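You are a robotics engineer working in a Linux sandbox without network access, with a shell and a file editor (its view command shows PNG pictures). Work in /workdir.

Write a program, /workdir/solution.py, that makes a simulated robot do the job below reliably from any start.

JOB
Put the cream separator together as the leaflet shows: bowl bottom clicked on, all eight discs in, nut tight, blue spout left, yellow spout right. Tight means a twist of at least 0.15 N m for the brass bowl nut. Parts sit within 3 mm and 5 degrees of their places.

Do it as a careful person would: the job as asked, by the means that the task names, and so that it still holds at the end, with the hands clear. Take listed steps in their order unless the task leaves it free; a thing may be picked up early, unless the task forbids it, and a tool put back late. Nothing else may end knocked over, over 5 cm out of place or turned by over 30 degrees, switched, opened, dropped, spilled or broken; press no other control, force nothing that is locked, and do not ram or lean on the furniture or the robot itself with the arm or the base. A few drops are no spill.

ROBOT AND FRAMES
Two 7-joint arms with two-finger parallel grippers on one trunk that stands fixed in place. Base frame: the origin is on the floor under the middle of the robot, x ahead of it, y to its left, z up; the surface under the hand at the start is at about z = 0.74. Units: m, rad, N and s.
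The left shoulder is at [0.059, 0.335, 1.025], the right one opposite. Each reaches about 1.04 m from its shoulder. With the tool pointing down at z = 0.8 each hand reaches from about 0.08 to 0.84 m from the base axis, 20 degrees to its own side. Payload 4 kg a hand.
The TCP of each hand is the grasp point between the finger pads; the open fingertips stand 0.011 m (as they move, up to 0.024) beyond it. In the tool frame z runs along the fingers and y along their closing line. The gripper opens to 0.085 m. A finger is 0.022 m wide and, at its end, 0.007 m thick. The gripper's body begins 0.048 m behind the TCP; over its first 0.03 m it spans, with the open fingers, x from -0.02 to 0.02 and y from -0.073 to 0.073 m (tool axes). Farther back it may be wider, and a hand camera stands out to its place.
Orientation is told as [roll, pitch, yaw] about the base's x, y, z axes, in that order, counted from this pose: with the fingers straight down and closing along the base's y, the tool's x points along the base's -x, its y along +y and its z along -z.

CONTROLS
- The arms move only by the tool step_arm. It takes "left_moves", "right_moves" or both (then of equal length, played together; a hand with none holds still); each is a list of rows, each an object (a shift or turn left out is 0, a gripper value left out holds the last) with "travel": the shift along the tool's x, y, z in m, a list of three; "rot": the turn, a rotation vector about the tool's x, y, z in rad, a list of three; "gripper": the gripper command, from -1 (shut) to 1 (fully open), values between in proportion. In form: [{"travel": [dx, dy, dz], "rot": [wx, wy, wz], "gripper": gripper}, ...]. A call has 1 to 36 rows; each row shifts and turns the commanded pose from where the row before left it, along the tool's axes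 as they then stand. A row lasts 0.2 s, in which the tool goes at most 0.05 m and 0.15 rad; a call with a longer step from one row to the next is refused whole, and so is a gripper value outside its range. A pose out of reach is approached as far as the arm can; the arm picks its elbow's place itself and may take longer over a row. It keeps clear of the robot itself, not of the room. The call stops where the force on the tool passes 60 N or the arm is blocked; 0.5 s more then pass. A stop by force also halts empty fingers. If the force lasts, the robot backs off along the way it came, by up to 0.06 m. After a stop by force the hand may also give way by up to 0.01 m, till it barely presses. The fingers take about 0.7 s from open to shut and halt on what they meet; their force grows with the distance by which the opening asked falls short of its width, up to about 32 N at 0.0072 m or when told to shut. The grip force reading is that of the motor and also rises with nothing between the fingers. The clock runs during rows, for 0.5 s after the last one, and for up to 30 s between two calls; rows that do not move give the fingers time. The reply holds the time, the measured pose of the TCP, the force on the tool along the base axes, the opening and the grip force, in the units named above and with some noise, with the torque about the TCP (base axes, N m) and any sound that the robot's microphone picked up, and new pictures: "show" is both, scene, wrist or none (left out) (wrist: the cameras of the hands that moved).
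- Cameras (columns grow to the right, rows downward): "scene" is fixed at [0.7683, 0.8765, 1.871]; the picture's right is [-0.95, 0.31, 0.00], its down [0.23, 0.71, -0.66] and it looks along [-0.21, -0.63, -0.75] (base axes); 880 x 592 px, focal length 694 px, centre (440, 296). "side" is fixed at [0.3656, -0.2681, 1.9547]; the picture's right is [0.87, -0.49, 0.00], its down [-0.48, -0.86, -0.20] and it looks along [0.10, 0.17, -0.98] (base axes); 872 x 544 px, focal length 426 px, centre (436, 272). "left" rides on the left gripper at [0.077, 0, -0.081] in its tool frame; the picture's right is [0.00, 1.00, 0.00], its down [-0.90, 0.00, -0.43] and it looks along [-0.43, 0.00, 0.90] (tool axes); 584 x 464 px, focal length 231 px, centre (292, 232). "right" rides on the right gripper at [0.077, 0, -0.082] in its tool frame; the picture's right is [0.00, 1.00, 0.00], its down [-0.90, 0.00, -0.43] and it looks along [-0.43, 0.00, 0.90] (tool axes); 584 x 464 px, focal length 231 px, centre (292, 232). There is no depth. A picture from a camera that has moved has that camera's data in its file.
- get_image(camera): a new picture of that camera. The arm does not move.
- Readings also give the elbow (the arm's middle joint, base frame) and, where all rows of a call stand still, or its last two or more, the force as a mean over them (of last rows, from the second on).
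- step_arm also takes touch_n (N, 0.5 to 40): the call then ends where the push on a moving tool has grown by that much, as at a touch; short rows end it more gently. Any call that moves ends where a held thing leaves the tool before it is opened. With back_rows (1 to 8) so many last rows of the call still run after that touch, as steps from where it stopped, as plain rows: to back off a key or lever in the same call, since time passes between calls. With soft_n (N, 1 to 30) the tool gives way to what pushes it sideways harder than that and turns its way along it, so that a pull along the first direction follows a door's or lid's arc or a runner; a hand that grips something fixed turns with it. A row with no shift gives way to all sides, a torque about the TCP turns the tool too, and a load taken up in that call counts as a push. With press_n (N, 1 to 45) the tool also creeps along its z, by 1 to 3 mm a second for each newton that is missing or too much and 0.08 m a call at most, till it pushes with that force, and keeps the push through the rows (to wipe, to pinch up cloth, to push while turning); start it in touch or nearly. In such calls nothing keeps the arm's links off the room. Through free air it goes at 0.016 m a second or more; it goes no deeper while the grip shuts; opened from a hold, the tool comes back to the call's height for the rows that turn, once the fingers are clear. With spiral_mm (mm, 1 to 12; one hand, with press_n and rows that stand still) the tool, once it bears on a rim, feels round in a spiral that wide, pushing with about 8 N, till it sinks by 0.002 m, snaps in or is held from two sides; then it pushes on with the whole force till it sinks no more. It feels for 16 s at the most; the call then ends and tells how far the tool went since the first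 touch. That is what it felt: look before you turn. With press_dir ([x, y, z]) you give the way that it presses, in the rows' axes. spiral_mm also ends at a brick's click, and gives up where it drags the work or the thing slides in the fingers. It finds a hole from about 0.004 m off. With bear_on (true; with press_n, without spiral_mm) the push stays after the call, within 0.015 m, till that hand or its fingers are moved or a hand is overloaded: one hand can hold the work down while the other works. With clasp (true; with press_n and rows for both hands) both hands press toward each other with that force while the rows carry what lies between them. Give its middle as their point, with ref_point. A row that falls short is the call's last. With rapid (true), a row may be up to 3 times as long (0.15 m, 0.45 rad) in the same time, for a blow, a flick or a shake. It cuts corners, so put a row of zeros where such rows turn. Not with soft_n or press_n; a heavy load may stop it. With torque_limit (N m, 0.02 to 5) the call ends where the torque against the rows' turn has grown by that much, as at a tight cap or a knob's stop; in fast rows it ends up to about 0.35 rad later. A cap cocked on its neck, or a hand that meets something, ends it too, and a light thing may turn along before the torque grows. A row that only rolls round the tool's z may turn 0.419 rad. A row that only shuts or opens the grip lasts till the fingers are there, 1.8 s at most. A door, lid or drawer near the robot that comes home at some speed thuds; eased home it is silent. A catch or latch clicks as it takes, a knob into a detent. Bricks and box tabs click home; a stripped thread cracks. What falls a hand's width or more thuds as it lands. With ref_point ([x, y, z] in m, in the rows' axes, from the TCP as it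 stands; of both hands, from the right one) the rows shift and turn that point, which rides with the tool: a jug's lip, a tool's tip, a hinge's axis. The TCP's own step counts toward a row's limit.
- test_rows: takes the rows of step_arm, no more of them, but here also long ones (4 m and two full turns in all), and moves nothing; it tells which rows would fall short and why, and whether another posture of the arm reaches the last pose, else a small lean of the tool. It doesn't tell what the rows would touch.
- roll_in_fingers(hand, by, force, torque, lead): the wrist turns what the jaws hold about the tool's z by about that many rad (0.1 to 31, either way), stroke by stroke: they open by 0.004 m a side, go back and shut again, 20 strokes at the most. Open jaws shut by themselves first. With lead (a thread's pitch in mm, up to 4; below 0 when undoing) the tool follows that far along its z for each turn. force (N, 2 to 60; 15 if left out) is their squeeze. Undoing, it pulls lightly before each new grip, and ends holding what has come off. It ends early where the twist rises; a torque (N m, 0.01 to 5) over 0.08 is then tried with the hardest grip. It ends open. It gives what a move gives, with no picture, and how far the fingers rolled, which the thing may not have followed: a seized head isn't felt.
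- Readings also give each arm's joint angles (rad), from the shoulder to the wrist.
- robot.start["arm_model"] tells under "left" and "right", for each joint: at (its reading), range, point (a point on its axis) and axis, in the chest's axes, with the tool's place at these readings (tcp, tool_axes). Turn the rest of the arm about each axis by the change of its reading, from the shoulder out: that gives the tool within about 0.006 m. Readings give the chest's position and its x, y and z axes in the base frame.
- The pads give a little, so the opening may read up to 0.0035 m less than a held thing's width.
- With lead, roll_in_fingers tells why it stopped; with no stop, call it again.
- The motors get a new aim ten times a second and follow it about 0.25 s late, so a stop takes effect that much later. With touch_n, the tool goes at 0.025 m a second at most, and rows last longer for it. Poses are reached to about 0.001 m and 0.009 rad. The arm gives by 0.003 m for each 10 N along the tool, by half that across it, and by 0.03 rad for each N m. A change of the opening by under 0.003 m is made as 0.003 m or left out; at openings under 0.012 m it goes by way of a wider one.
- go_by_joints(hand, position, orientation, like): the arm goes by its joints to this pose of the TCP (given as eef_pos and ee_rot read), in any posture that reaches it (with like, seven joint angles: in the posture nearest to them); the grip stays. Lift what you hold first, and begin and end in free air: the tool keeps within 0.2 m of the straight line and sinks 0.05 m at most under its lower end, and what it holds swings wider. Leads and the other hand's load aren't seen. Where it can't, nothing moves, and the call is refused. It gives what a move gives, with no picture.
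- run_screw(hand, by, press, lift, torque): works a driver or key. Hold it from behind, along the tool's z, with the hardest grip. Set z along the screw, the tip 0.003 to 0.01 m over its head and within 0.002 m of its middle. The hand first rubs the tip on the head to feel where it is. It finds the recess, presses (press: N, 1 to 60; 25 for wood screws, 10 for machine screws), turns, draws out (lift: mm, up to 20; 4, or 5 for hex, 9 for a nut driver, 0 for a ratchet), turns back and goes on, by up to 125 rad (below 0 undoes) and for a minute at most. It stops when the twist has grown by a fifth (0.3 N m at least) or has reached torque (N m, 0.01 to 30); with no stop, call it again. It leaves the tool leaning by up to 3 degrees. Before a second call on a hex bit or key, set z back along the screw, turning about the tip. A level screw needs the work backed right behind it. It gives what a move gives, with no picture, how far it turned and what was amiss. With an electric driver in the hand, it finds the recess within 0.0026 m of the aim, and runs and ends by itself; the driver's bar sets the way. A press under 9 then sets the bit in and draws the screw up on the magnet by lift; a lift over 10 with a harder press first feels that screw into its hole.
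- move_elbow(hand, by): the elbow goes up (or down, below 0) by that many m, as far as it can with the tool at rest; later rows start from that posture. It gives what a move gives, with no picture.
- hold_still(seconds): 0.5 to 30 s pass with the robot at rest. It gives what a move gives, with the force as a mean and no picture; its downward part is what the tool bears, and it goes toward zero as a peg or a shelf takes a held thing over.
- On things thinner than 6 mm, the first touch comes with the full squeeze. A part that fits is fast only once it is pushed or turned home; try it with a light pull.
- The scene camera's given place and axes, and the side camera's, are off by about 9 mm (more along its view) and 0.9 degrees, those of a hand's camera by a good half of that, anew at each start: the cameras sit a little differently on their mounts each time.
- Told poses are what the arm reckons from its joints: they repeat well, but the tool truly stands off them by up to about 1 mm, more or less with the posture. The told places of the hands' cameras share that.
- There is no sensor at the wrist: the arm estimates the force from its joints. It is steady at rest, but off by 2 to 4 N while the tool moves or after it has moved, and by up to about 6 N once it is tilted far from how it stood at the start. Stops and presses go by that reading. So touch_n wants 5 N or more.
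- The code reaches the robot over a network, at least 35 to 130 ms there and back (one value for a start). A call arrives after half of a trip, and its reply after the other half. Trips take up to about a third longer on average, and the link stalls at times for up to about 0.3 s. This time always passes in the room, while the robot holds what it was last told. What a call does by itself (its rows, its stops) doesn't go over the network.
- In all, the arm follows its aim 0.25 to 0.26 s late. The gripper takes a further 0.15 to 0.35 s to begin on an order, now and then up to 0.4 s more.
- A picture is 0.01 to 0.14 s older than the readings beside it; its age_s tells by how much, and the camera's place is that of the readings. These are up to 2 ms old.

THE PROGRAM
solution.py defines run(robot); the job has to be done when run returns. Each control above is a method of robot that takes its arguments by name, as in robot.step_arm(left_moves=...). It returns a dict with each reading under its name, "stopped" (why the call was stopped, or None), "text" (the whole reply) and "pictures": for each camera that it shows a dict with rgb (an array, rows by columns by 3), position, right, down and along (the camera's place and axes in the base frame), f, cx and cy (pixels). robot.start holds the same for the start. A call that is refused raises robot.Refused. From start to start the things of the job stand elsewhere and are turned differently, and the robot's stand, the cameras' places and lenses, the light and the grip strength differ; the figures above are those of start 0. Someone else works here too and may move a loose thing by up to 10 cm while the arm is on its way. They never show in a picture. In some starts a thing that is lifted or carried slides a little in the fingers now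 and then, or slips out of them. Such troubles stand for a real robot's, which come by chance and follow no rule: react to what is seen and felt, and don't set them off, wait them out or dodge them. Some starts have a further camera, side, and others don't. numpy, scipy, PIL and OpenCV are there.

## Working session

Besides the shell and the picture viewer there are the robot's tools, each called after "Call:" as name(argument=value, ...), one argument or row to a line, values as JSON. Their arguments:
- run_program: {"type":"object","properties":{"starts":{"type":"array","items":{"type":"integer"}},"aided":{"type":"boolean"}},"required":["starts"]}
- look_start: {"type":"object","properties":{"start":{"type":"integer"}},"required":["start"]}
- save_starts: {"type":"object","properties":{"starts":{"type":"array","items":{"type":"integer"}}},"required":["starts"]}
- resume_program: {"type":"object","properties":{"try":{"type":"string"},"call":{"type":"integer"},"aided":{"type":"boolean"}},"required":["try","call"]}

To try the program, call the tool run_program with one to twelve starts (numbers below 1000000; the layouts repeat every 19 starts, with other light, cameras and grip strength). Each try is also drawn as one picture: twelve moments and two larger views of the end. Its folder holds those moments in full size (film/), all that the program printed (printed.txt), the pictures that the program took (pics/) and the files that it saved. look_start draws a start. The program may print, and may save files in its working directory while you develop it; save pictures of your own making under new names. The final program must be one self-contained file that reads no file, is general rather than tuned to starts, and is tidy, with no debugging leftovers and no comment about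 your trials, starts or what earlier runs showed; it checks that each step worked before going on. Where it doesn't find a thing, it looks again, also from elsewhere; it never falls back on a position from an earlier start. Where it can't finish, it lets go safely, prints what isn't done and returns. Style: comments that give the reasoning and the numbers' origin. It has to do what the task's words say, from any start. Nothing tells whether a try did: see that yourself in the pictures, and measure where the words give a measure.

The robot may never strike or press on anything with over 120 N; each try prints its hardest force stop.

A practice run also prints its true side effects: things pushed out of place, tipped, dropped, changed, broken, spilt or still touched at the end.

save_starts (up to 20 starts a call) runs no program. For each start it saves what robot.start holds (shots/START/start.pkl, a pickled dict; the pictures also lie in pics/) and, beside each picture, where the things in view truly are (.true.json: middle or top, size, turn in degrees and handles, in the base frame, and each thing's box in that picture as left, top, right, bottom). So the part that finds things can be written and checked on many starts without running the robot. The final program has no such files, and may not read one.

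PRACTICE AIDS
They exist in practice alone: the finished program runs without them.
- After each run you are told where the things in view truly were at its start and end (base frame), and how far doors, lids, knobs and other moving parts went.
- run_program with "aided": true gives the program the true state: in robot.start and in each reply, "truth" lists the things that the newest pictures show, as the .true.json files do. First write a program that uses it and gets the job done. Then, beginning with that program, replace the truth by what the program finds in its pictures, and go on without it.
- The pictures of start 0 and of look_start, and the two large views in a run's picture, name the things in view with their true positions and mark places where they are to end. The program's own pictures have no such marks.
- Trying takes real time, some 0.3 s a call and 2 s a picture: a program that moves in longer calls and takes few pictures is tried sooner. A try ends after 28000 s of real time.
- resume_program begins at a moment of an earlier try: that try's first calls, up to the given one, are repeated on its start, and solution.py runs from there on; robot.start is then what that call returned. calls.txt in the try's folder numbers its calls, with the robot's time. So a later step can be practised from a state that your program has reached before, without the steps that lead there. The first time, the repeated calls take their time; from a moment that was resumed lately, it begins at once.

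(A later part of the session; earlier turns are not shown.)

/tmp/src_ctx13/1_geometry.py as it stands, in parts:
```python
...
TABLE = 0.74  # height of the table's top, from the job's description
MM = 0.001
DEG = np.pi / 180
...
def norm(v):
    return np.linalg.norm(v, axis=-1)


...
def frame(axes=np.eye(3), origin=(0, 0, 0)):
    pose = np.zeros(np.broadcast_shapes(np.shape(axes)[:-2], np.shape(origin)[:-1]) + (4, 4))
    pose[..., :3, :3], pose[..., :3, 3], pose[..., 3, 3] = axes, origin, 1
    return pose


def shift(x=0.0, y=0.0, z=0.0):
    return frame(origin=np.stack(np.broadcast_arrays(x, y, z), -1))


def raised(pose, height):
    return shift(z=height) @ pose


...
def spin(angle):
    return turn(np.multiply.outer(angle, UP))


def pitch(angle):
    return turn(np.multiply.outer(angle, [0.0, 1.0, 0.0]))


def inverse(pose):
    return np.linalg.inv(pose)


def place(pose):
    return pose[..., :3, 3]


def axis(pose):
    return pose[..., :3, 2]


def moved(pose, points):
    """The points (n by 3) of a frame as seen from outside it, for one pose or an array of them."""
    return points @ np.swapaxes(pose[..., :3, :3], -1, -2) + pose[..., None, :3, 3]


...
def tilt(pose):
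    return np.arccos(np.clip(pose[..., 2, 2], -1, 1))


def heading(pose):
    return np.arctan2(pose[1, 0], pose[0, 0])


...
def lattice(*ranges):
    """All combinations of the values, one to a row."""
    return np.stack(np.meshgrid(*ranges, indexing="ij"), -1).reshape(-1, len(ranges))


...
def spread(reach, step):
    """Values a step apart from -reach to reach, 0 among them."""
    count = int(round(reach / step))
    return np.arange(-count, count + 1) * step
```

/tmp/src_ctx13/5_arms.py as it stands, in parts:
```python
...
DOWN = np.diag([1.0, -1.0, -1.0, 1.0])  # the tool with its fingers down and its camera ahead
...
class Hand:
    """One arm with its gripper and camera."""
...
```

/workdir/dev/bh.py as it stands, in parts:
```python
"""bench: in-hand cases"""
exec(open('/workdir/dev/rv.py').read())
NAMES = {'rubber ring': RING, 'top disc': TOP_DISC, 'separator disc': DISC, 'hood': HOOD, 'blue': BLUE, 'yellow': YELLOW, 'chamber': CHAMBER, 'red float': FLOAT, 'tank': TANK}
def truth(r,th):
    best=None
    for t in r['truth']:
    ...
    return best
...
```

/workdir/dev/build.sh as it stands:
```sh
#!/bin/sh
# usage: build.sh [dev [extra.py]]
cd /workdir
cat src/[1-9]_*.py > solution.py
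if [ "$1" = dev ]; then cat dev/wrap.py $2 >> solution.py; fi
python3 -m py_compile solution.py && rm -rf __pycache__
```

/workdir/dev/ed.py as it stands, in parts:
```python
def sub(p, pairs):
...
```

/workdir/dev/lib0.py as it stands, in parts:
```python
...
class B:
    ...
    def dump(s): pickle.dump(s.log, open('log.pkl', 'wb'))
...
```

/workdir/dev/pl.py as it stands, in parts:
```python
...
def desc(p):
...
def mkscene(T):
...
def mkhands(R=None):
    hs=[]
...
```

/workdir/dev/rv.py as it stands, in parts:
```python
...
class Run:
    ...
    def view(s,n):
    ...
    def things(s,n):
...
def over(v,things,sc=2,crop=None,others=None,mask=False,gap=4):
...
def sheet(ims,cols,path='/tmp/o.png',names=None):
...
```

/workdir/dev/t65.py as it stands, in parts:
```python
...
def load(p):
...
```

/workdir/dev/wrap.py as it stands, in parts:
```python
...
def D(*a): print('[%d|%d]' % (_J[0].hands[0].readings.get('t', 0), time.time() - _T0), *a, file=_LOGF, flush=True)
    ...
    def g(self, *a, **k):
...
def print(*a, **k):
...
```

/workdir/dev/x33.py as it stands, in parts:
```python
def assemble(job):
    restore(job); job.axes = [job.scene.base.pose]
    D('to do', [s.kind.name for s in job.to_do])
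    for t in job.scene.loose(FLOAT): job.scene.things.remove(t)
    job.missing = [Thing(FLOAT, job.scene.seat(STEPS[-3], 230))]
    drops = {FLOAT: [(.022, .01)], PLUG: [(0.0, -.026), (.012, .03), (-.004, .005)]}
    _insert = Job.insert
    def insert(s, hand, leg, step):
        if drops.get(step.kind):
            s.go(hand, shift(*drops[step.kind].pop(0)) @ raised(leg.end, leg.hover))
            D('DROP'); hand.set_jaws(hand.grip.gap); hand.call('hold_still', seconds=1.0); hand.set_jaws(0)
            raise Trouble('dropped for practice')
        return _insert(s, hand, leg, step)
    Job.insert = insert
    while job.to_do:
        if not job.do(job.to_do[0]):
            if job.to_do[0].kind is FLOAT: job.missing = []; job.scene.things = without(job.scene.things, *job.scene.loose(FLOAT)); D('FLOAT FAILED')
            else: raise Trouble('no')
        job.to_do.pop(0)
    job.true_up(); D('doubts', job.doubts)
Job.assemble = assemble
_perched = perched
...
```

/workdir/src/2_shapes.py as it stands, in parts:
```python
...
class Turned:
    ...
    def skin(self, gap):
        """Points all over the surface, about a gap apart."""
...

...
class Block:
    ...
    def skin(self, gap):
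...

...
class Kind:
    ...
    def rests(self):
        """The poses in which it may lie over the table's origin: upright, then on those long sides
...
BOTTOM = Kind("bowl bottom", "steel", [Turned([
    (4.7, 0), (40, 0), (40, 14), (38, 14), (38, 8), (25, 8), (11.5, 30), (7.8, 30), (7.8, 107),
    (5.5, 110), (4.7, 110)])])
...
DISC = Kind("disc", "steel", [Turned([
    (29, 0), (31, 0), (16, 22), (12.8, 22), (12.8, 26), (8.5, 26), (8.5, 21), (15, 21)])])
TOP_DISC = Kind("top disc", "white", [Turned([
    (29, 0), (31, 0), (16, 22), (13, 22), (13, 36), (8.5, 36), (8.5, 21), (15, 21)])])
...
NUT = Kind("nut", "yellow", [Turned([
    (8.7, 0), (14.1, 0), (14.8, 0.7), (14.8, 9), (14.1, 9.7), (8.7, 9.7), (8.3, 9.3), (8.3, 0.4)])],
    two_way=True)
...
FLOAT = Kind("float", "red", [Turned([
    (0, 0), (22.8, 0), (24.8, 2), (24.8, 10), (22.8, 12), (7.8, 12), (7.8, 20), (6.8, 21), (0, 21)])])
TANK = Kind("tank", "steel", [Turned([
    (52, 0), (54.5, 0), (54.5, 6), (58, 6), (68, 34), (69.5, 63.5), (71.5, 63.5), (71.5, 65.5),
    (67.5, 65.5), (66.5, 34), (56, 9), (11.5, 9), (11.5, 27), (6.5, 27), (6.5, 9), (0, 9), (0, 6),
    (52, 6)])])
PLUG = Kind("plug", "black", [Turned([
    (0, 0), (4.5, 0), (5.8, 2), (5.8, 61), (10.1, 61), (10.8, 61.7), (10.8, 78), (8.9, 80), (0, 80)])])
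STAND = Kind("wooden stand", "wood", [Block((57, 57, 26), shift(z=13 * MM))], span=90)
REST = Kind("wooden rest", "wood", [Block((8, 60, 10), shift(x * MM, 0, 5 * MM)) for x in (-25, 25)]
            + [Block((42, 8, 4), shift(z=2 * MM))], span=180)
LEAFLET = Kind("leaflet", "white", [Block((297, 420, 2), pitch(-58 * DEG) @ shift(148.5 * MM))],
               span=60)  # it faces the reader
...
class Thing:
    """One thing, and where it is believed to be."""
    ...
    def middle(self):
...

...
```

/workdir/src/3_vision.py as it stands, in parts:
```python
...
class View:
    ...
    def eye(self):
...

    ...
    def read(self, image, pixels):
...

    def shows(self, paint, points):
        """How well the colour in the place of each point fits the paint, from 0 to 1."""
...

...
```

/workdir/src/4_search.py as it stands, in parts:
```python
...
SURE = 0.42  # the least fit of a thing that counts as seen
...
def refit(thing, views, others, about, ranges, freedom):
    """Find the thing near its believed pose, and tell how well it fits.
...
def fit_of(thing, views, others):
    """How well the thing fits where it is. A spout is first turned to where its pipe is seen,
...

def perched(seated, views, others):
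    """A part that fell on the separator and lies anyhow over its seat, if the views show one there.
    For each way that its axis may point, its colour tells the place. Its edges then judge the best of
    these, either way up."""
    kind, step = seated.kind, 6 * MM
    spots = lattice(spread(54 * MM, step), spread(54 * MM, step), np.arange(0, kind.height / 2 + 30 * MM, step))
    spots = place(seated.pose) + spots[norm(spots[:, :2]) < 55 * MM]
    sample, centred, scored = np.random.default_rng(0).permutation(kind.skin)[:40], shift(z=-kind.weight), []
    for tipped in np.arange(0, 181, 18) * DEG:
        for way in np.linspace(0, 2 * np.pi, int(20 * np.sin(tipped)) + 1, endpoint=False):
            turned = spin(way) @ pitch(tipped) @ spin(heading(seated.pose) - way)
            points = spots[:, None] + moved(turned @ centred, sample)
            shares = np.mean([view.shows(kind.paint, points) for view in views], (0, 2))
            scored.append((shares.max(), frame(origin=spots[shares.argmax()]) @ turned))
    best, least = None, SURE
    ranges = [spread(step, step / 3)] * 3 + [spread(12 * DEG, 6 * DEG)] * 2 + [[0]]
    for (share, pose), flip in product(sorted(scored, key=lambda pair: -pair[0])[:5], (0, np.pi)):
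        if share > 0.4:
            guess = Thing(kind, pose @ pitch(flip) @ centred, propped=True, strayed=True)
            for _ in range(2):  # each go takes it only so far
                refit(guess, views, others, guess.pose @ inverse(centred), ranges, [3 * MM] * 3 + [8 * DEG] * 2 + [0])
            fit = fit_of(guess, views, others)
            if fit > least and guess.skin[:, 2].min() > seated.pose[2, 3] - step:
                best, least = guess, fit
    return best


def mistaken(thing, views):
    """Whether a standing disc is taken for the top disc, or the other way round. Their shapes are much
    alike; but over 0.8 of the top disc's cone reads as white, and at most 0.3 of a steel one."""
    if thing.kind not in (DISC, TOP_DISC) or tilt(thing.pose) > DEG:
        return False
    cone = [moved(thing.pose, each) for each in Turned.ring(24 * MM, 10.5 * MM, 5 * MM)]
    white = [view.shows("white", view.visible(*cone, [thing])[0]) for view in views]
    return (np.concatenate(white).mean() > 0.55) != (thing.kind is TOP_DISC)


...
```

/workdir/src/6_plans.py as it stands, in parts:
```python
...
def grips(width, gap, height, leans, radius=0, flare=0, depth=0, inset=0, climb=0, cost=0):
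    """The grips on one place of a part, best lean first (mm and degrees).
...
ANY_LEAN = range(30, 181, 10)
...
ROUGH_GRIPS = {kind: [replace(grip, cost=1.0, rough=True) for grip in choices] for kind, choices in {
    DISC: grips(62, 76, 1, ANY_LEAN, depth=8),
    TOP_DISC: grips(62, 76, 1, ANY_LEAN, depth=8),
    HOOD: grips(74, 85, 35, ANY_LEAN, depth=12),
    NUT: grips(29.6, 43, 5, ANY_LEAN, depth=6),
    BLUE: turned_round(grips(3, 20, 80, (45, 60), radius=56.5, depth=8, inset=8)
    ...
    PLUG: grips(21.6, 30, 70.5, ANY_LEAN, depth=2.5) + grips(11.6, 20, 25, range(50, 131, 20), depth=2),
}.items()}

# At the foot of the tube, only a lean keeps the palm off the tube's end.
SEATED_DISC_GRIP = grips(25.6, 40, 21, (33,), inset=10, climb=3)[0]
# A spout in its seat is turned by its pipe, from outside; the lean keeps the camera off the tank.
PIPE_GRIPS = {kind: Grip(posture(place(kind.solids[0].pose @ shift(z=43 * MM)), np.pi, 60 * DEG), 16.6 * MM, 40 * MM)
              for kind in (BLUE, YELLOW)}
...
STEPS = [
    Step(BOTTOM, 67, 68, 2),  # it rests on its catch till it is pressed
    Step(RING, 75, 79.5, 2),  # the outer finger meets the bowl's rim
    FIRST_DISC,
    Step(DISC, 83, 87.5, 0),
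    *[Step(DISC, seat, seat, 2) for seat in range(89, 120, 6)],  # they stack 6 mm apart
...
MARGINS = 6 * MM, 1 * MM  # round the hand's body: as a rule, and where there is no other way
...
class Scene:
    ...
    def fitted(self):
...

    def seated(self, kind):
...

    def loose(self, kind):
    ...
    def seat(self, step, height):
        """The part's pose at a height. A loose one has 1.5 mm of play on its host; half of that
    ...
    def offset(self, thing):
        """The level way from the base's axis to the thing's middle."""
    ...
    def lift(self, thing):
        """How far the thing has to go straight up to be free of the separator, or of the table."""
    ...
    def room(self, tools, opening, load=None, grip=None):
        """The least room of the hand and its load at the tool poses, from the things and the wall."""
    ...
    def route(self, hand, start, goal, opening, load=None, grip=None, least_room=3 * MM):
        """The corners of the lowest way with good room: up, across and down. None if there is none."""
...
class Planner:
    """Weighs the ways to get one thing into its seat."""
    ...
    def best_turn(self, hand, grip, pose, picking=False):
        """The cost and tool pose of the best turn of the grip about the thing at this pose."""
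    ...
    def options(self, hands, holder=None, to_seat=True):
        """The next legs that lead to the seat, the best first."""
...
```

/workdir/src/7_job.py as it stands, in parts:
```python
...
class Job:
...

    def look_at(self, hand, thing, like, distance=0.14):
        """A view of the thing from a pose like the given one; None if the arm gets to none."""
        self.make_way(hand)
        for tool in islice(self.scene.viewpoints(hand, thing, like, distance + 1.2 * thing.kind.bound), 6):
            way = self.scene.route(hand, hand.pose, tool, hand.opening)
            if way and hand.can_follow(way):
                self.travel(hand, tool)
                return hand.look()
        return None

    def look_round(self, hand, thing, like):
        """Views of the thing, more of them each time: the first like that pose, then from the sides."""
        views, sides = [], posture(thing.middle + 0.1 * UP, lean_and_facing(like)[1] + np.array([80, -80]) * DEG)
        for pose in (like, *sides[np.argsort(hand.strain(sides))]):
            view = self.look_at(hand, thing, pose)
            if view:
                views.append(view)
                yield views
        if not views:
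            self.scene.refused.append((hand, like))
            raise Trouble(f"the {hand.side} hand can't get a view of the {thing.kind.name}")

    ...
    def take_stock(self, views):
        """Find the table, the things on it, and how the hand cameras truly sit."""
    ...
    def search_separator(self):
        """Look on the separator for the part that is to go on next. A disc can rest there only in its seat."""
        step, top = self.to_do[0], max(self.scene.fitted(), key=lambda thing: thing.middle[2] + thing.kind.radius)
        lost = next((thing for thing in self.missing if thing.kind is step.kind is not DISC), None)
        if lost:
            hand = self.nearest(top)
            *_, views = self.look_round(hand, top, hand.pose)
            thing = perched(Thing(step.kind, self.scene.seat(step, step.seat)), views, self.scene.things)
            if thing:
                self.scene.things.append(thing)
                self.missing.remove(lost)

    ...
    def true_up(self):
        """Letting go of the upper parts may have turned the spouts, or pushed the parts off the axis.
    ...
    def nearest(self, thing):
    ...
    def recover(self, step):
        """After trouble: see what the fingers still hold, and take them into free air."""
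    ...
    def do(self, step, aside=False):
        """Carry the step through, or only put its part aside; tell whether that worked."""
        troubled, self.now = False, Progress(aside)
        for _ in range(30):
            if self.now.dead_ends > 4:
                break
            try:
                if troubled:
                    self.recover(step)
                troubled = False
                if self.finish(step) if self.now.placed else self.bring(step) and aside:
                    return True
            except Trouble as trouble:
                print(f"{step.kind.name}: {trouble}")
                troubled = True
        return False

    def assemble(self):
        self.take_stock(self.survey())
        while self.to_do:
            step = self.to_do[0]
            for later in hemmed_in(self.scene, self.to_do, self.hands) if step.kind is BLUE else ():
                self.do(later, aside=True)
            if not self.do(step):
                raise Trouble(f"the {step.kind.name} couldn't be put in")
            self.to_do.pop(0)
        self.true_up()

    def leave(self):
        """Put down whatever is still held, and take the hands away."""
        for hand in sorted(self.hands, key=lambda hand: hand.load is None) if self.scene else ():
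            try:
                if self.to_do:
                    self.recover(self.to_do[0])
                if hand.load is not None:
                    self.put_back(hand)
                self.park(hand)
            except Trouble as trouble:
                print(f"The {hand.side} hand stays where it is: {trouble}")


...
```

View /tmp/o.png

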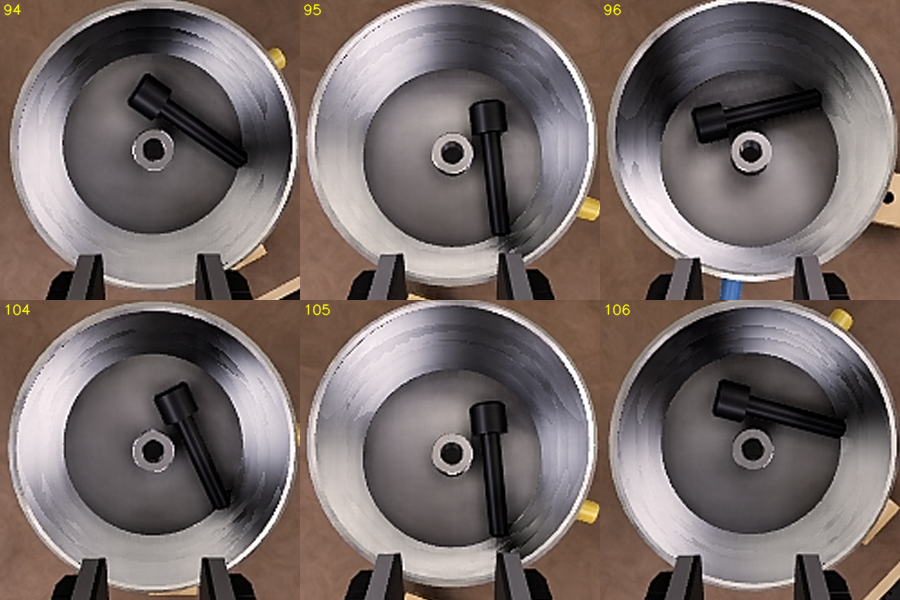

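```bash
cd /workdir; cat > /tmp/e.py <<'E'
exec(open('/workdir/dev/ed.py').read())
s=open('src/4_search.py').read()
a=s.index('def perched('); b=s.index('def mistaken(')
s=s[:a]+'''def perched(seated, views, others):
    """A part that fell on the separator and lies somewhere over its seat, if the views show one there.
    The fall is too short to turn it over. For each way that its axis may point, its colour tells the
    place, and its edges then judge the best of these."""
    def coloured(view, points):  # in the tank's shade, steel passes for black too
        return view.shows(kind.paint, points) - (kind.paint == "black") * view.shows("steel", points)

    kind, step = seated.kind, 6 * MM
    spots = lattice(spread(54 * MM, step), spread(54 * MM, step), np.arange(0, kind.height / 2 + 30 * MM, step))
    spots = place(seated.pose) + spots[norm(spots[:, :2]) < 55 * MM]
    sample, centred, scored = np.random.default_rng(0).permutation(kind.skin)[:40], shift(z=-kind.weight), []
    for tipped in np.arange(0, 91, 15) * DEG:
        for way in np.linspace(0, 2 * np.pi, int(24 * np.sin(tipped)) + 1, endpoint=False):
            turned = spin(way) @ pitch(tipped) @ spin(heading(seated.pose) - way)
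            points = spots[:, None] + moved(turned @ centred, sample)
            shares = np.mean([coloured(view, points) for view in views], (0, 2))
            scored.append((shares.max(), frame(origin=spots[shares.argmax()]) @ turned))
    best, least = None, SURE
    ranges = [spread(step, step / 3)] * 3 + [spread(12 * DEG, 6 * DEG)] * 2 + [[0]]
    for share, pose in sorted(scored, key=lambda pair: -pair[0])[:8]:
        if share > 0.3:
            guess = Thing(kind, pose @ centred, propped=True, strayed=True)
            for _ in range(2):  # each go takes it only so far
                refit(guess, views, others, guess.pose @ inverse(centred), ranges, [3 * MM] * 3 + [8 * DEG] * 2 + [0])
            fit = fit_of(guess, views, others)
            if fit > least and guess.skin[:, 2].min() > seated.pose[2, 3] - step:
                best, least = guess, fit
    return best


'''+s[b:]
open('src/4_search.py','w').write(s)
E
python3 /tmp/e.py; cat > dev/t86.py <<'E'
exec(open('/workdir/dev/pl.py').read())
R=Run('040*151')
for n0,k in eval(sys.argv[1]):
    T=[t for t in R.things(n0) if t.kind is not k]; sc=mkscene(T); st=[s for s in STEPS if s.kind is k][0]
    V=[R.view(n) for n in range(n0,n0+3)]; t0=time.time()
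    f=perched(Thing(k,sc.seat(st,st.seat)),V,T); print(n0,f and (f.middle*1000,round(tilt(f.pose)/DEG),axis(f.pose)*10,'%.2f'%fit_of(f,V,T)),[(t['centre'],t['tilt']) for t in R.L[n0]['truth'] if k is FLOAT and 'red float' in t['name']],'%.0fs'%(time.time()-t0),flush=True)
    if f: pickle.dump(f.pose,open('/tmp/per%d.pkl'%n0,'wb'))
E
python3 dev/t86.py '[(0,FLOAT),(74,FLOAT),(132,PLUG)]' > /tmp/a.txt & python3 dev/t86.py '[(94,PLUG),(104,PLUG),(122,PLUG)]'; wait; cat /tmp/a.txt
```

```text
94 (array([634.6,  -7.5, 966. ]), 85, array([9. , 4.3, 0.9]), '0.55') [] 10s
104 (array([634.4,  -7.4, 966.7]), 84, array([9. , 4.3, 1. ]), '0.54') [] 11s
122 (array([622.6,  49.7, 965.2]), 90, array([-8.4, -5.5,  0. ]), '0.48') [] 9s
0 (array([637.3,  18.8, 938.5]), 8, array([ 1. , -1. ,  9.9]), '0.64') [([0.64, 0.015, 0.942], 21)] 8s
74 (array([665. ,  31.1, 942. ]), 12, array([1.9, 0.9, 9.8]), '0.80') [([0.665, 0.031, 0.944], 13)] 8s
132 (array([622. ,  50.3, 966.2]), 88, array([-8.4, -5.5,  0.4]), '0.56') [] 8s
```

```bash
cd /workdir; sed -i 's/key=lambda pair: -pair\[0\])\[:8\]:/key=lambda pair: -pair[0])[:16]:/' src/4_search.py; python3 dev/t86.py '[(0,FLOAT),(74,FLOAT)]' > /tmp/a.txt &
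cat > dev/t87.py <<'E'
exec(open('/workdir/dev/pl.py').read())
R=Run('040*151')
T=[t for t in R.things(132) if t.kind is not PLUG]; hs=mkhands(R); st=STEPS[-1]
P=pickle.load(open('/tmp/per132.pkl','rb')); th=Thing(PLUG,P,propped=True); sc=mkscene(T+[th])
print('off',sc.offset(th)*1000, (moved(P,np.array([[0,0,0],[0,0,.08]]))-place(sc.seated(TANK).pose))*1000)
for margin in MARGINS:
  sc.margin=margin
  for name,G in [('head',grips(21.6,30,70.5,ANY_LEAN,depth=2.5))]+[('shaft%d gap%d d%d'%(h,g,d),grips(11.6,g,h,range(50,131,20),depth=d)) for h in (12,25,38,48) for g,d in ((20,2),(17,1))]:
    pl=Planner(sc,th,st); r=[(pl.best_turn(h,g,P,True)[0],h.side,round(tilt(g.pose@DOWN)/DEG)) for h in hs for g in G]
    print(margin,name,[(round(c,1),s,l) for c,s,l in sorted(r)[:3] if np.isfinite(c)],flush=True)
E
python3 dev/t87.py; wait; cat /tmp/a.txt
```

```text
off [-11.8  31.4   0. ] [[ 21.2  52.2  18.5]
 [-45.7   8.4  21.9]]
0.006 head []
0.006 shaft12 gap20 d2 []
0.006 shaft12 gap17 d1 []
0.006 shaft25 gap20 d2 [(np.float64(2.4), 'right', 70), (np.float64(3.1), 'left', 70), (np.float64(3.5), 'left', 70)]
0.006 shaft25 gap17 d1 [(np.float64(1.8), 'right', 70), (np.float64(2.5), 'left', 70), (np.float64(2.9), 'left', 70)]
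0.006 shaft38 gap20 d2 []
0.006 shaft38 gap17 d1 [(np.float64(2.3), 'right', 70), (np.float64(3.0), 'left', 70), (np.float64(3.4), 'left', 70)]
0.006 shaft48 gap20 d2 []
0.006 shaft48 gap17 d1 []
0.001 head []
0.001 shaft12 gap20 d2 []
0.001 shaft12 gap17 d1 []
0.001 shaft25 gap20 d2 [(np.float64(2.4), 'right', 70), (np.float64(3.1), 'left', 70), (np.float64(3.5), 'left', 70)]
0.001 shaft25 gap17 d1 [(np.float64(1.8), 'right', 70), (np.float64(2.5), 'left', 70), (np.float64(2.9), 'left', 70)]
0.001 shaft38 gap20 d2 []
0.001 shaft38 gap17 d1 [(np.float64(2.3), 'right', 70), (np.float64(3.0), 'left', 70), (np.float64(3.4), 'left', 70)]
0.001 shaft48 gap20 d2 []
0.001 shaft48 gap17 d1 []
0 (array([639.5,  14.8, 942. ]), 18, array([-1.5,  2.6,  9.5]), '0.81') [([0.64, 0.015, 0.942], 21)] 14s
74 (array([665. ,  31.1, 942. ]), 12, array([1.9, 0.9, 9.8]), '0.80') [([0.665, 0.031, 0.944], 13)] 13s
```

```bash
cd /workdir; cat > dev/t87.py <<'E'
exec(open('/workdir/dev/pl.py').read())
R=Run('040*151')
T=[t for t in R.things(132) if t.kind is not PLUG]; hs=mkhands(R); st=STEPS[-1]
P=pickle.load(open('/tmp/per132.pkl','rb'))
for dz in (0,-.001,-.002):
  th=Thing(PLUG,raised(P,dz),propped=True); sc=mkscene(T+[th])
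  for margin in MARGINS[:1]:
    sc.margin=margin; pl=Planner(sc,th,st); k=0
    for leg in pl.options(hs):
        grip=replace(leg.grip,pose=inverse(th.pose)@leg.start); lifted=raised(leg.start,sc.lift(th))
        way=sc.route(leg.hand,lifted,raised(leg.end,leg.hover),grip.width,th,grip)
        print(dz,margin,leg.hand.side,round(leg.cost,1),desc(leg.start),desc(leg.end),bool(way),'room',round(sc.room(leg.start,grip.gap,th)*1000,1)); k+=1
        if k>2: break
E
python3 dev/t87.py; python3 - <<'E'
exec(open('/workdir/dev/pl.py').read())
R=Run('040*151')
for n in (133,135,143): print([(t.middle*1000,axis(t.pose)*10) for t in R.things(n) if t.kind is PLUG])
E
```

```text
0 0.006 right 5.9 (0.631,0.052,0.986 f31 l20) (0.506,0.206,0.769 f45 l15) True room 1.4
0 0.006 left 5.9 (0.631,0.052,0.986 f-148 l20) (0.570,-0.182,0.773 f-59 l70) True room 1.4
0 0.006 right 6.0 (0.631,0.052,0.986 f31 l20) (0.506,-0.154,0.769 f45 l15) True room 1.4
[]
[]
[]
```

```bash
cd /workdir; cat > dev/t88.py <<'E'
exec(open('/workdir/dev/pl.py').read())
R=Run('040*151')
T=[t for t in R.things(132) if t.kind is not PLUG]; hs=mkhands(R)[1:]; st=STEPS[-1]
tank=[t for t in T if t.kind is TANK][0]; rest=[r for r in PLUG.rests() if Thing(PLUG,r).lies][0]
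G={'h%d g%d d%.1f'%(h,g,d):grips(11.6,g,h,range(70,111,10),depth=d) for h,g,d in eval(sys.argv[1])}
for d,s in ((20,0),(20,10),(20,-10),(27,0),(27,7),(27,-7),(33,0),(37,0)):
    P=frame(origin=place(tank.pose)+[0,0,.009-TABLE])@spin(.6)@shift(s*MM,d*MM)@rest
    th=Thing(PLUG,P,propped=True); sc=mkscene(T+[th]); sc.margin=MARGINS[1]; pl=Planner(sc,th,st)
    print(d,s,{k:round(float(min(pl.best_turn(h,g,P,True)[0] for h in hs for g in gs)),1) for k,gs in G.items()},flush=True)
E
python3 dev/t88.py '[(25,20,2),(25,17,.5),(32,17,.5)]' > /tmp/a.txt & python3 dev/t88.py '[(40,17,.5),(48,17,.5),(17,17,.5)]'; wait; cat /tmp/a.txt
```

```text
20 0 {'h40 g17 d0.5': inf, 'h48 g17 d0.5': inf, 'h17 g17 d0.5': 2.9}
20 10 {'h40 g17 d0.5': inf, 'h48 g17 d0.5': inf, 'h17 g17 d0.5': inf}
20 -10 {'h40 g17 d0.5': inf, 'h48 g17 d0.5': inf, 'h17 g17 d0.5': 2.5}
27 0 {'h40 g17 d0.5': inf, 'h48 g17 d0.5': inf, 'h17 g17 d0.5': 2.7}
27 7 {'h40 g17 d0.5': inf, 'h48 g17 d0.5': inf, 'h17 g17 d0.5': inf}
27 -7 {'h40 g17 d0.5': inf, 'h48 g17 d0.5': inf, 'h17 g17 d0.5': inf}
33 0 {'h40 g17 d0.5': 2.3, 'h48 g17 d0.5': 2.4, 'h17 g17 d0.5': inf}
37 0 {'h40 g17 d0.5': 2.1, 'h48 g17 d0.5': 1.9, 'h17 g17 d0.5': inf}
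20 0 {'h25 g20 d2.0': inf, 'h25 g17 d0.5': inf, 'h32 g17 d0.5': inf}
20 10 {'h25 g20 d2.0': inf, 'h25 g17 d0.5': inf, 'h32 g17 d0.5': inf}
20 -10 {'h25 g20 d2.0': inf, 'h25 g17 d0.5': 2.2, 'h32 g17 d0.5': inf}
27 0 {'h25 g20 d2.0': inf, 'h25 g17 d0.5': inf, 'h32 g17 d0.5': inf}
27 7 {'h25 g20 d2.0': inf, 'h25 g17 d0.5': inf, 'h32 g17 d0.5': inf}
27 -7 {'h25 g20 d2.0': inf, 'h25 g17 d0.5': 2.5, 'h32 g17 d0.5': inf}
33 0 {'h25 g20 d2.0': inf, 'h25 g17 d0.5': 2.6, 'h32 g17 d0.5': 2.5}
37 0 {'h25 g20 d2.0': inf, 'h25 g17 d0.5': inf, 'h32 g17 d0.5': 2.4}
```

```bash
cd /workdir; cat > /tmp/e.py <<'E'
exec(open('/workdir/dev/ed.py').read())
sub('src/6_plans.py',[('''}.items()}

''','''}.items()}
# A plug that has fallen into the tank leaves little room beside it, and only at some spots of its stem.
ROUGH_GRIPS[PLUG] += [replace(grip, cost=4.0, rough=True) for height in (17, 28, 42)
                      for grip in grips(11.6, 17, height, range(70, 111, 10), depth=0.5)]

''')])
sub('src/7_job.py',[('''        step, top = self.to_do[0], max(self.scene.fitted(), key=lambda thing: thing.middle[2] + thing.kind.radius)
        lost = next((thing for thing in self.missing if thing.kind is step.kind is not DISC), None)
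        if lost:
            hand = self.nearest(top)
            *_, views = self.look_round(hand, top, hand.pose)
            thing = perched(Thing(step.kind, self.scene.seat(step, step.seat)), views, self.scene.things)
            if thing:
''','''        step = self.to_do[0]
        lost = next((thing for thing in self.missing if thing.kind is step.kind), None)
        if lost and step.kind is not DISC:
            seated = Thing(step.kind, self.scene.seat(step, step.seat), fitted=True)
            hand = self.nearest(seated)
            *_, views = self.look_round(hand, seated, hand.pose, 0.19)
            thing = perched(seated, views, self.scene.things)
            if thing:
'''),
('''    def look_at(self, hand, thing, like, distance=0.14):''','''    def look_at(self, hand, thing, like, distance):'''),
('''    def look_round(self, hand, thing, like):''','''    def look_round(self, hand, thing, like, distance=0.14):'''),
('''            view = self.look_at(hand, thing, pose)
''','''            view = self.look_at(hand, thing, pose, distance)
'''),
('''                if self.to_do:
                    self.recover(self.to_do[0])
''',''),
('''        for _ in range(30):
            if self.now.dead_ends > 4:
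                break
            try:
                if troubled:
                    self.recover(step)
                troubled = False
''','''        for tries_left in range(30, -1, -1):
            try:
                if troubled:
                    self.recover(step)
                troubled = False
                if not tries_left or self.now.dead_ends > 4:
                    break
'''),
])
sub('dev/x33.py',[("drops = {FLOAT: [(.022, .01)], PLUG: [(0.0, -.026), (.012, .03), (-.004, .005)]}","drops = {FLOAT: [(.022, .01)]}; job.to_do = job.to_do[:1]"),
("    job.true_up(); D('doubts', job.doubts)\n","    D('doubts', job.doubts)\n")])
open('/workdir/dev/x33.py','a').write('''
_call2 = Hand.call
def call2(s, *a, **k):
    if s.readings['t'] > 1223 + 200: raise SystemExit('time cap')
    return _call2(s, *a, **k)
Hand.call = call2
''')
E
python3 /tmp/e.py; grep -n "look_at(" src/*.py; awk 'length>120{print FILENAME": "FNR}' src/*.py; dev/build.sh dev "dev/x_state.py dev/x33.py"
```

```text
src/7_job.py:85:    def look_at(self, hand, thing, like, distance):
src/7_job.py:99:            view = self.look_at(hand, thing, pose, distance)
src/7_job.py:185:            view = self.look_at(hand, Thing(NUT, frame(origin=spot)), posture(spot, facing, 15 * DEG), 0.3)
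```

Call:
resume_program(
  try="039_start151",
  call=775,
  aided=true,
)

```text
start 151: the program ran to its end; ended at 1368 s after 88 calls; force stops 0; side effects: none; picture: runs/041_start151/film.png
truly, at the start (base frame, m): red rubber ring middle [0.665, 0.502, 0.742], turned 60.0 degrees; separator disc middle [0.435, 0.138, 0.753], turned -39.0 degrees; separator disc middle [0.443, 0.249, 0.753], turned -95.0 degrees; separator disc middle [0.448, 0.331, 0.753], turned -94.0 degrees; separator disc middle [0.458, 0.425, 0.753], turned 130.0 degrees; separator disc middle [0.527, 0.115, 0.753], turned 91.0 degrees; separator disc middle [0.56, 0.237, 0.753], turned -95.0 degrees; separator disc middle [0.542, 0.322, 0.753], turned -102.0 degrees; separator disc middle [0.561, 0.428, 0.753], turned -92.0 degrees; white top disc middle [0.675, 0.31, 0.758], turned -71.0 degrees; separator bowl hood middle [0.775, 0.044, 0.784], turned -175.0 degrees; blue skim spout middle [0.488, -0.188, 0.786], turned -80.0 degrees; yellow cream spout middle [0.526, -0.381, 0.756], turned 32.0 degrees; white float chamber middle [0.86, -0.167, 0.76], turned -171.0 degrees; red float middle [0.699, -0.191, 0.75], turned 105.0 degrees; steel milk tank middle [0.78, -0.44, 0.773], turned 12.0 degrees
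truly, at the end (base frame, m): blue skim spout middle [0.639, 0.047, 0.846], turned -93.0 degrees; yellow cream spout middle [0.637, -0.009, 0.902], turned -91.0 degrees; white float chamber middle [0.637, 0.02, 0.932], turned -155.0 degrees; red float middle [0.637, 0.02, 0.935], turned 59.0 degrees; steel milk tank middle [0.78, -0.44, 0.773], turned 12.0 degrees; black tap plug middle [0.48, 0.18, 0.78], turned 120.0 degrees
float: dropped for practice
The separator is put together.
```

```bash
cd /workdir; d=$(ls -d runs/041*); grep -v "lower\|host" $d/dev.txt | cut -c1-170 | head -50
```

```text
[1223|0] to do ['float', 'tank', 'plug']
[1233|41]   PERCHED [0, 1, 2] (array([637.4,  17. , 941.9]), 2, '0.65', 'err [-2.6  2.  -0.1] tilt 2.0/21')
[1233|41]   FOUND [('float', array([637.4,  17. , 941.9]), 2, True)]
[1253|72] FLOAT left c0.3 (0.638,0.017,0.971 f-14 l13) (0.636,0.020,0.964 f-14 l14)  seat
[1260|86]   inspect v4 0.84 err [ 0.6 -0.8  1.9] tilt 18.7/21 PROPPED
[1260|90] FLOAT left c0.3 (0.636,0.023,0.972 f1 l28) (0.636,0.020,0.964 f-14 l14)  seat
[1268|105]   inspect v6 0.81 err [ 0.2 -0.2  1.1] tilt 19.9/21 PROPPED
[1281|147]   fingers 0.69 v8 err [0.3 0.2 0.9] tilt 20.4/20 op 16.0 chg [-0.2 -0.  -0. ] 0.9
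[1281|149]   held left c0.3 (0.636,0.024,1.009 f2 l29) (0.637,0.019,0.964 f-15 l14)  seat
[1283|153] DROP
[1287|162] !! float: dropped for practice
[1299|205]   PERCHED [9, 10, 11] (array([659.3,  26.2, 943.2]), 3, '0.83', 'err [ 0.3  0.2 -0.8] tilt 3.3/0')
[1299|205]   FOUND [('float', array([659.3,  26.2, 943.2]), 3, True)]
[1321|235] FLOAT right c0.4 (0.657,0.026,0.972 f13 l18) (0.636,0.019,0.964 f45 l14)  seat
[1328|249]   inspect v13 0.82 err [-0.8  0.4  1.3] tilt 0.7/0 PROPPED
[1338|273]   fingers 0.70 v15 err [-0.4  0.8  1.2] tilt 0.8/0 op 16.0 chg [ 0.  -0.2  0.1] 1.2
[1338|274]   held right c0.3 (0.658,0.026,1.004 f13 l15) (0.636,0.019,0.964 f14 l16)  seat
[1340|278]   fingers 0.69 v16 err [-0.2  0.3  1.6] tilt 0.4/1 op 16.0 chg [0.1 0.1 0.1] 0.5
[1348|297]   fingers 0.58 v17 err [ 1.2 -0.5  1.8] tilt 1.2/1 op 16.0 chg [0.7 0.4 0.1] 0.9
[1353|311]   check1 0.80 v18 off [-0.1 -0.1  2.8] axis [-0.1 -0.1] tilt 0.6  seat err [-0.1  0.  -0. ] tilt 0.0/0
[1357|319]   check2 0.85 v19 off [0.1 0.1 3.9] axis [0.1 0.1] tilt 0.8  seat err [-0.1  0.  -0. ] tilt 0.0/0
[1363|329]   check3 0.85 v20 off [-0.5  0.1  2.3] axis [-0.5  0.1] tilt 0.7  seat err [-0.1  0.  -0. ] tilt 0.0/0
[1363|329] doubts []
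[1363|329] !! The separator is put together.
[1368|335] END peak MB 145 cpu 43
```

```bash
cd /workdir; cat > dev/t89.py <<'E'
exec(open('/workdir/dev/pl.py').read())
for g in sys.argv[1:]:
    R=Run(g)
    for h in R.hands.values(): h.mount=np.eye(4); h.brown=None
    V=[R.view(n) for n in range(14)]
    job=Job.__new__(Job); job.hands=list(R.hands.values()); t0=time.time(); job.take_stock(V)
    tr=[t['centre'] for r in R.L[:14] for t in r['truth'] if 'top disc' in t['name']][0]
    print(g,len(job.scene.things),[t.kind.name for t in job.missing],'top err',[round(norm(t.middle-tr)*1000,1) for t in job.scene.loose(TOP_DISC)],'discs',len(job.scene.loose(DISC)),'%.0fs'%(time.time()-t0),flush=True)
E
timeout 250 python3 dev/t89.py '039*153' '039*157' '039*146' '030*114' > /tmp/a.txt 2>&1 & timeout 250 python3 dev/t89.py '029*96' '029*95' '029*101' '034*136'; wait; cat /tmp/a.txt
```

```text
029*96 23 [] top err [np.float64(1.0)] discs 8 27s
029*95 23 [] top err [np.float64(0.7)] discs 8 22s
029*101 23 [] top err [np.float64(1.0)] discs 8 21s
034*136 23 [] top err [np.float64(1.8)] discs 8 25s
039*153 23 [] top err [np.float64(0.6)] discs 8 32s
039*157 22 ['bowl bottom'] top err [np.float64(1.0)] discs 8 26s
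039*146 22 [] top err [np.float64(0.5)] discs 8 27s
030*114 23 [] top err [np.float64(0.6)] discs 8 21s
```

```bash
cd /workdir; for d in runs/02[89]_* runs/03[049]_*; do head -1 $d/dev.txt | grep -v "n 23" | sed "s/.*missing/$(basename $d) missing/"; done; python3 - <<'E'
exec(open('/workdir/dev/pl.py').read())
R=Run('039*146'); T=R.things(14); print(sorted({k for k in KINDS}-{t.kind.name for t in T})); print([(t.kind.name,t.middle*1000) for t in T if t.kind in (BOTTOM,PLUG,LEAFLET,STAND,REST,NUT)])
sheet([over(R.view(n),T,1) for n in (1,2,3,4,8,9)],3)
E
```

```text
034_start126 missing ['plug'] propped [] base [537.  -80.6 740. ] n 22
039_start146 missing [] propped ['rubber ring'] base [537.6 -30.7 740. ] n 22
039_start157 missing ['bowl bottom'] propped [] base [587.1 -79.9 740. ] n 22
['wooden rest']
[('nut', array([500.8, 114.5, 744.9])), ('wooden stand', array([387.3, -50.4, 753. ])), ('plug', array([ 396.7, -118.8,  780. ])), ('leaflet', array([751.6, 333. , 866.2])), ('bowl bottom', array([628.8,  37.3, 764.4]))]
```

View /tmp/o.png

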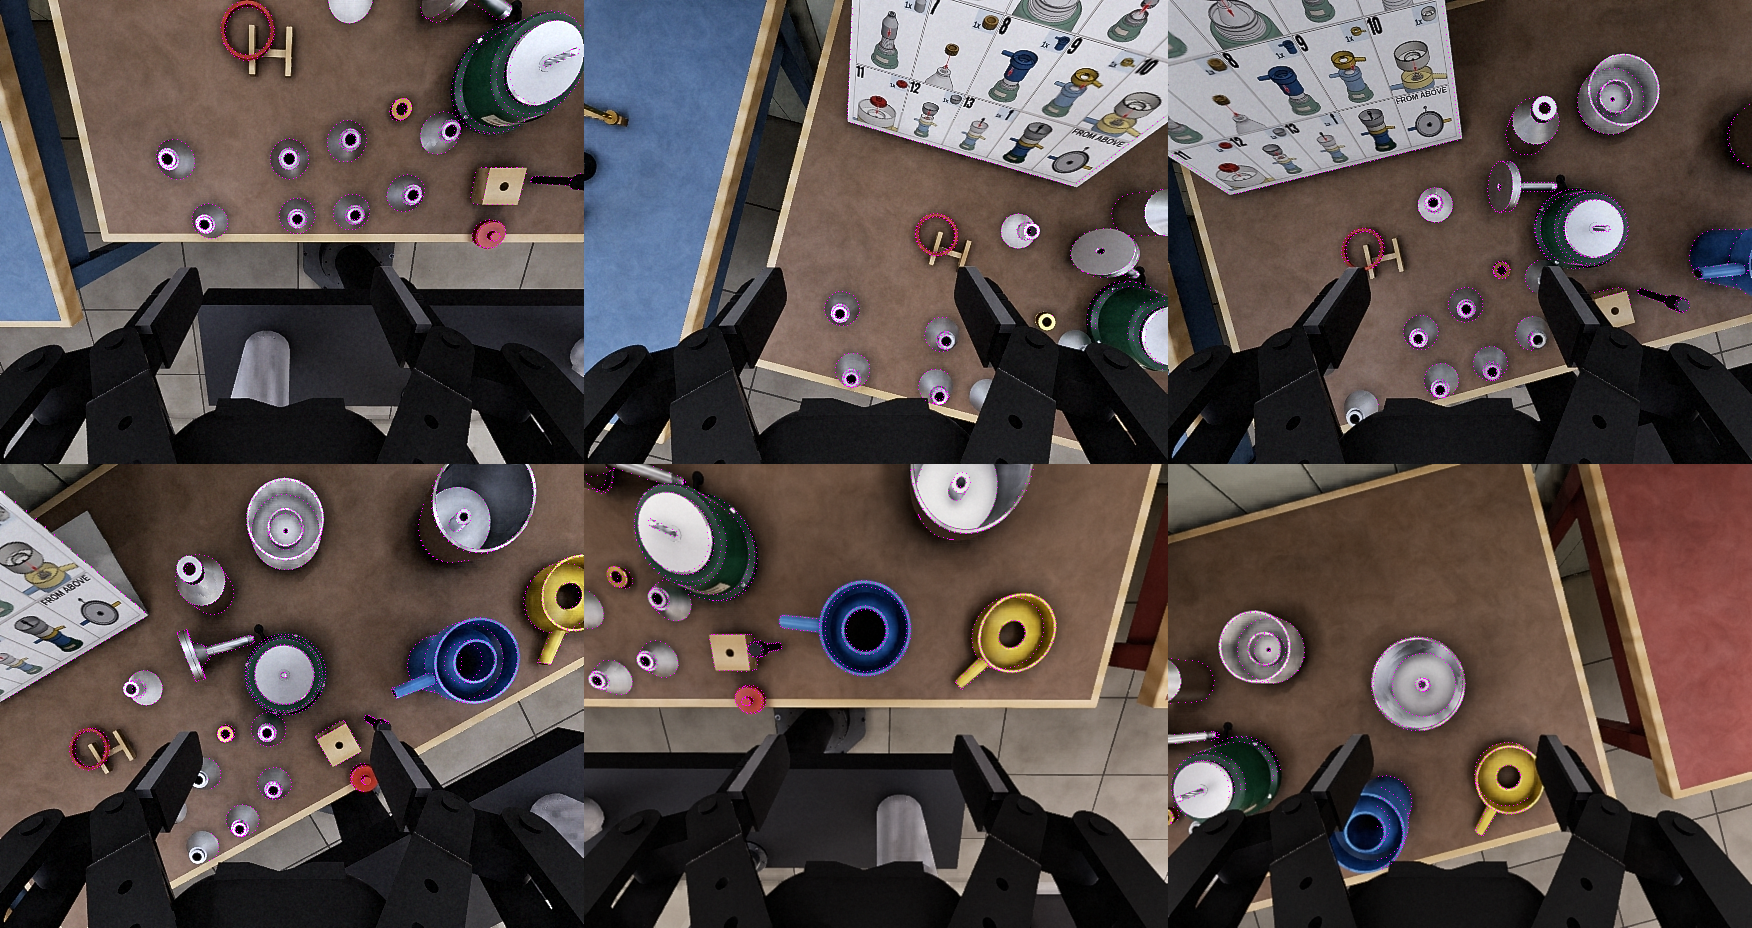

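```bash
cd /workdir; dev/build.sh; cp solution.py /tmp/solution_A.py; cp -r src /tmp/src_A; wc -l solution.py; tail -12 solution.py; python3 -m pyflakes solution.py 2>&1 | head
```

```text
2366 solution.py
            except Trouble as trouble:
                print(f"The {hand.side} hand stays where it is: {trouble}")


def run(robot):
    job = Job(robot)
    try:
        job.assemble()
        print("The separator is put together.", *(f"The {what} may be amiss." for what in job.doubts))
    except Trouble as trouble:
        print(f"Gave up: {trouble}. Not done: " + ", ".join(step.kind.name for step in job.to_do))
    job.leave()
python3.13: No module named pyflakes
```

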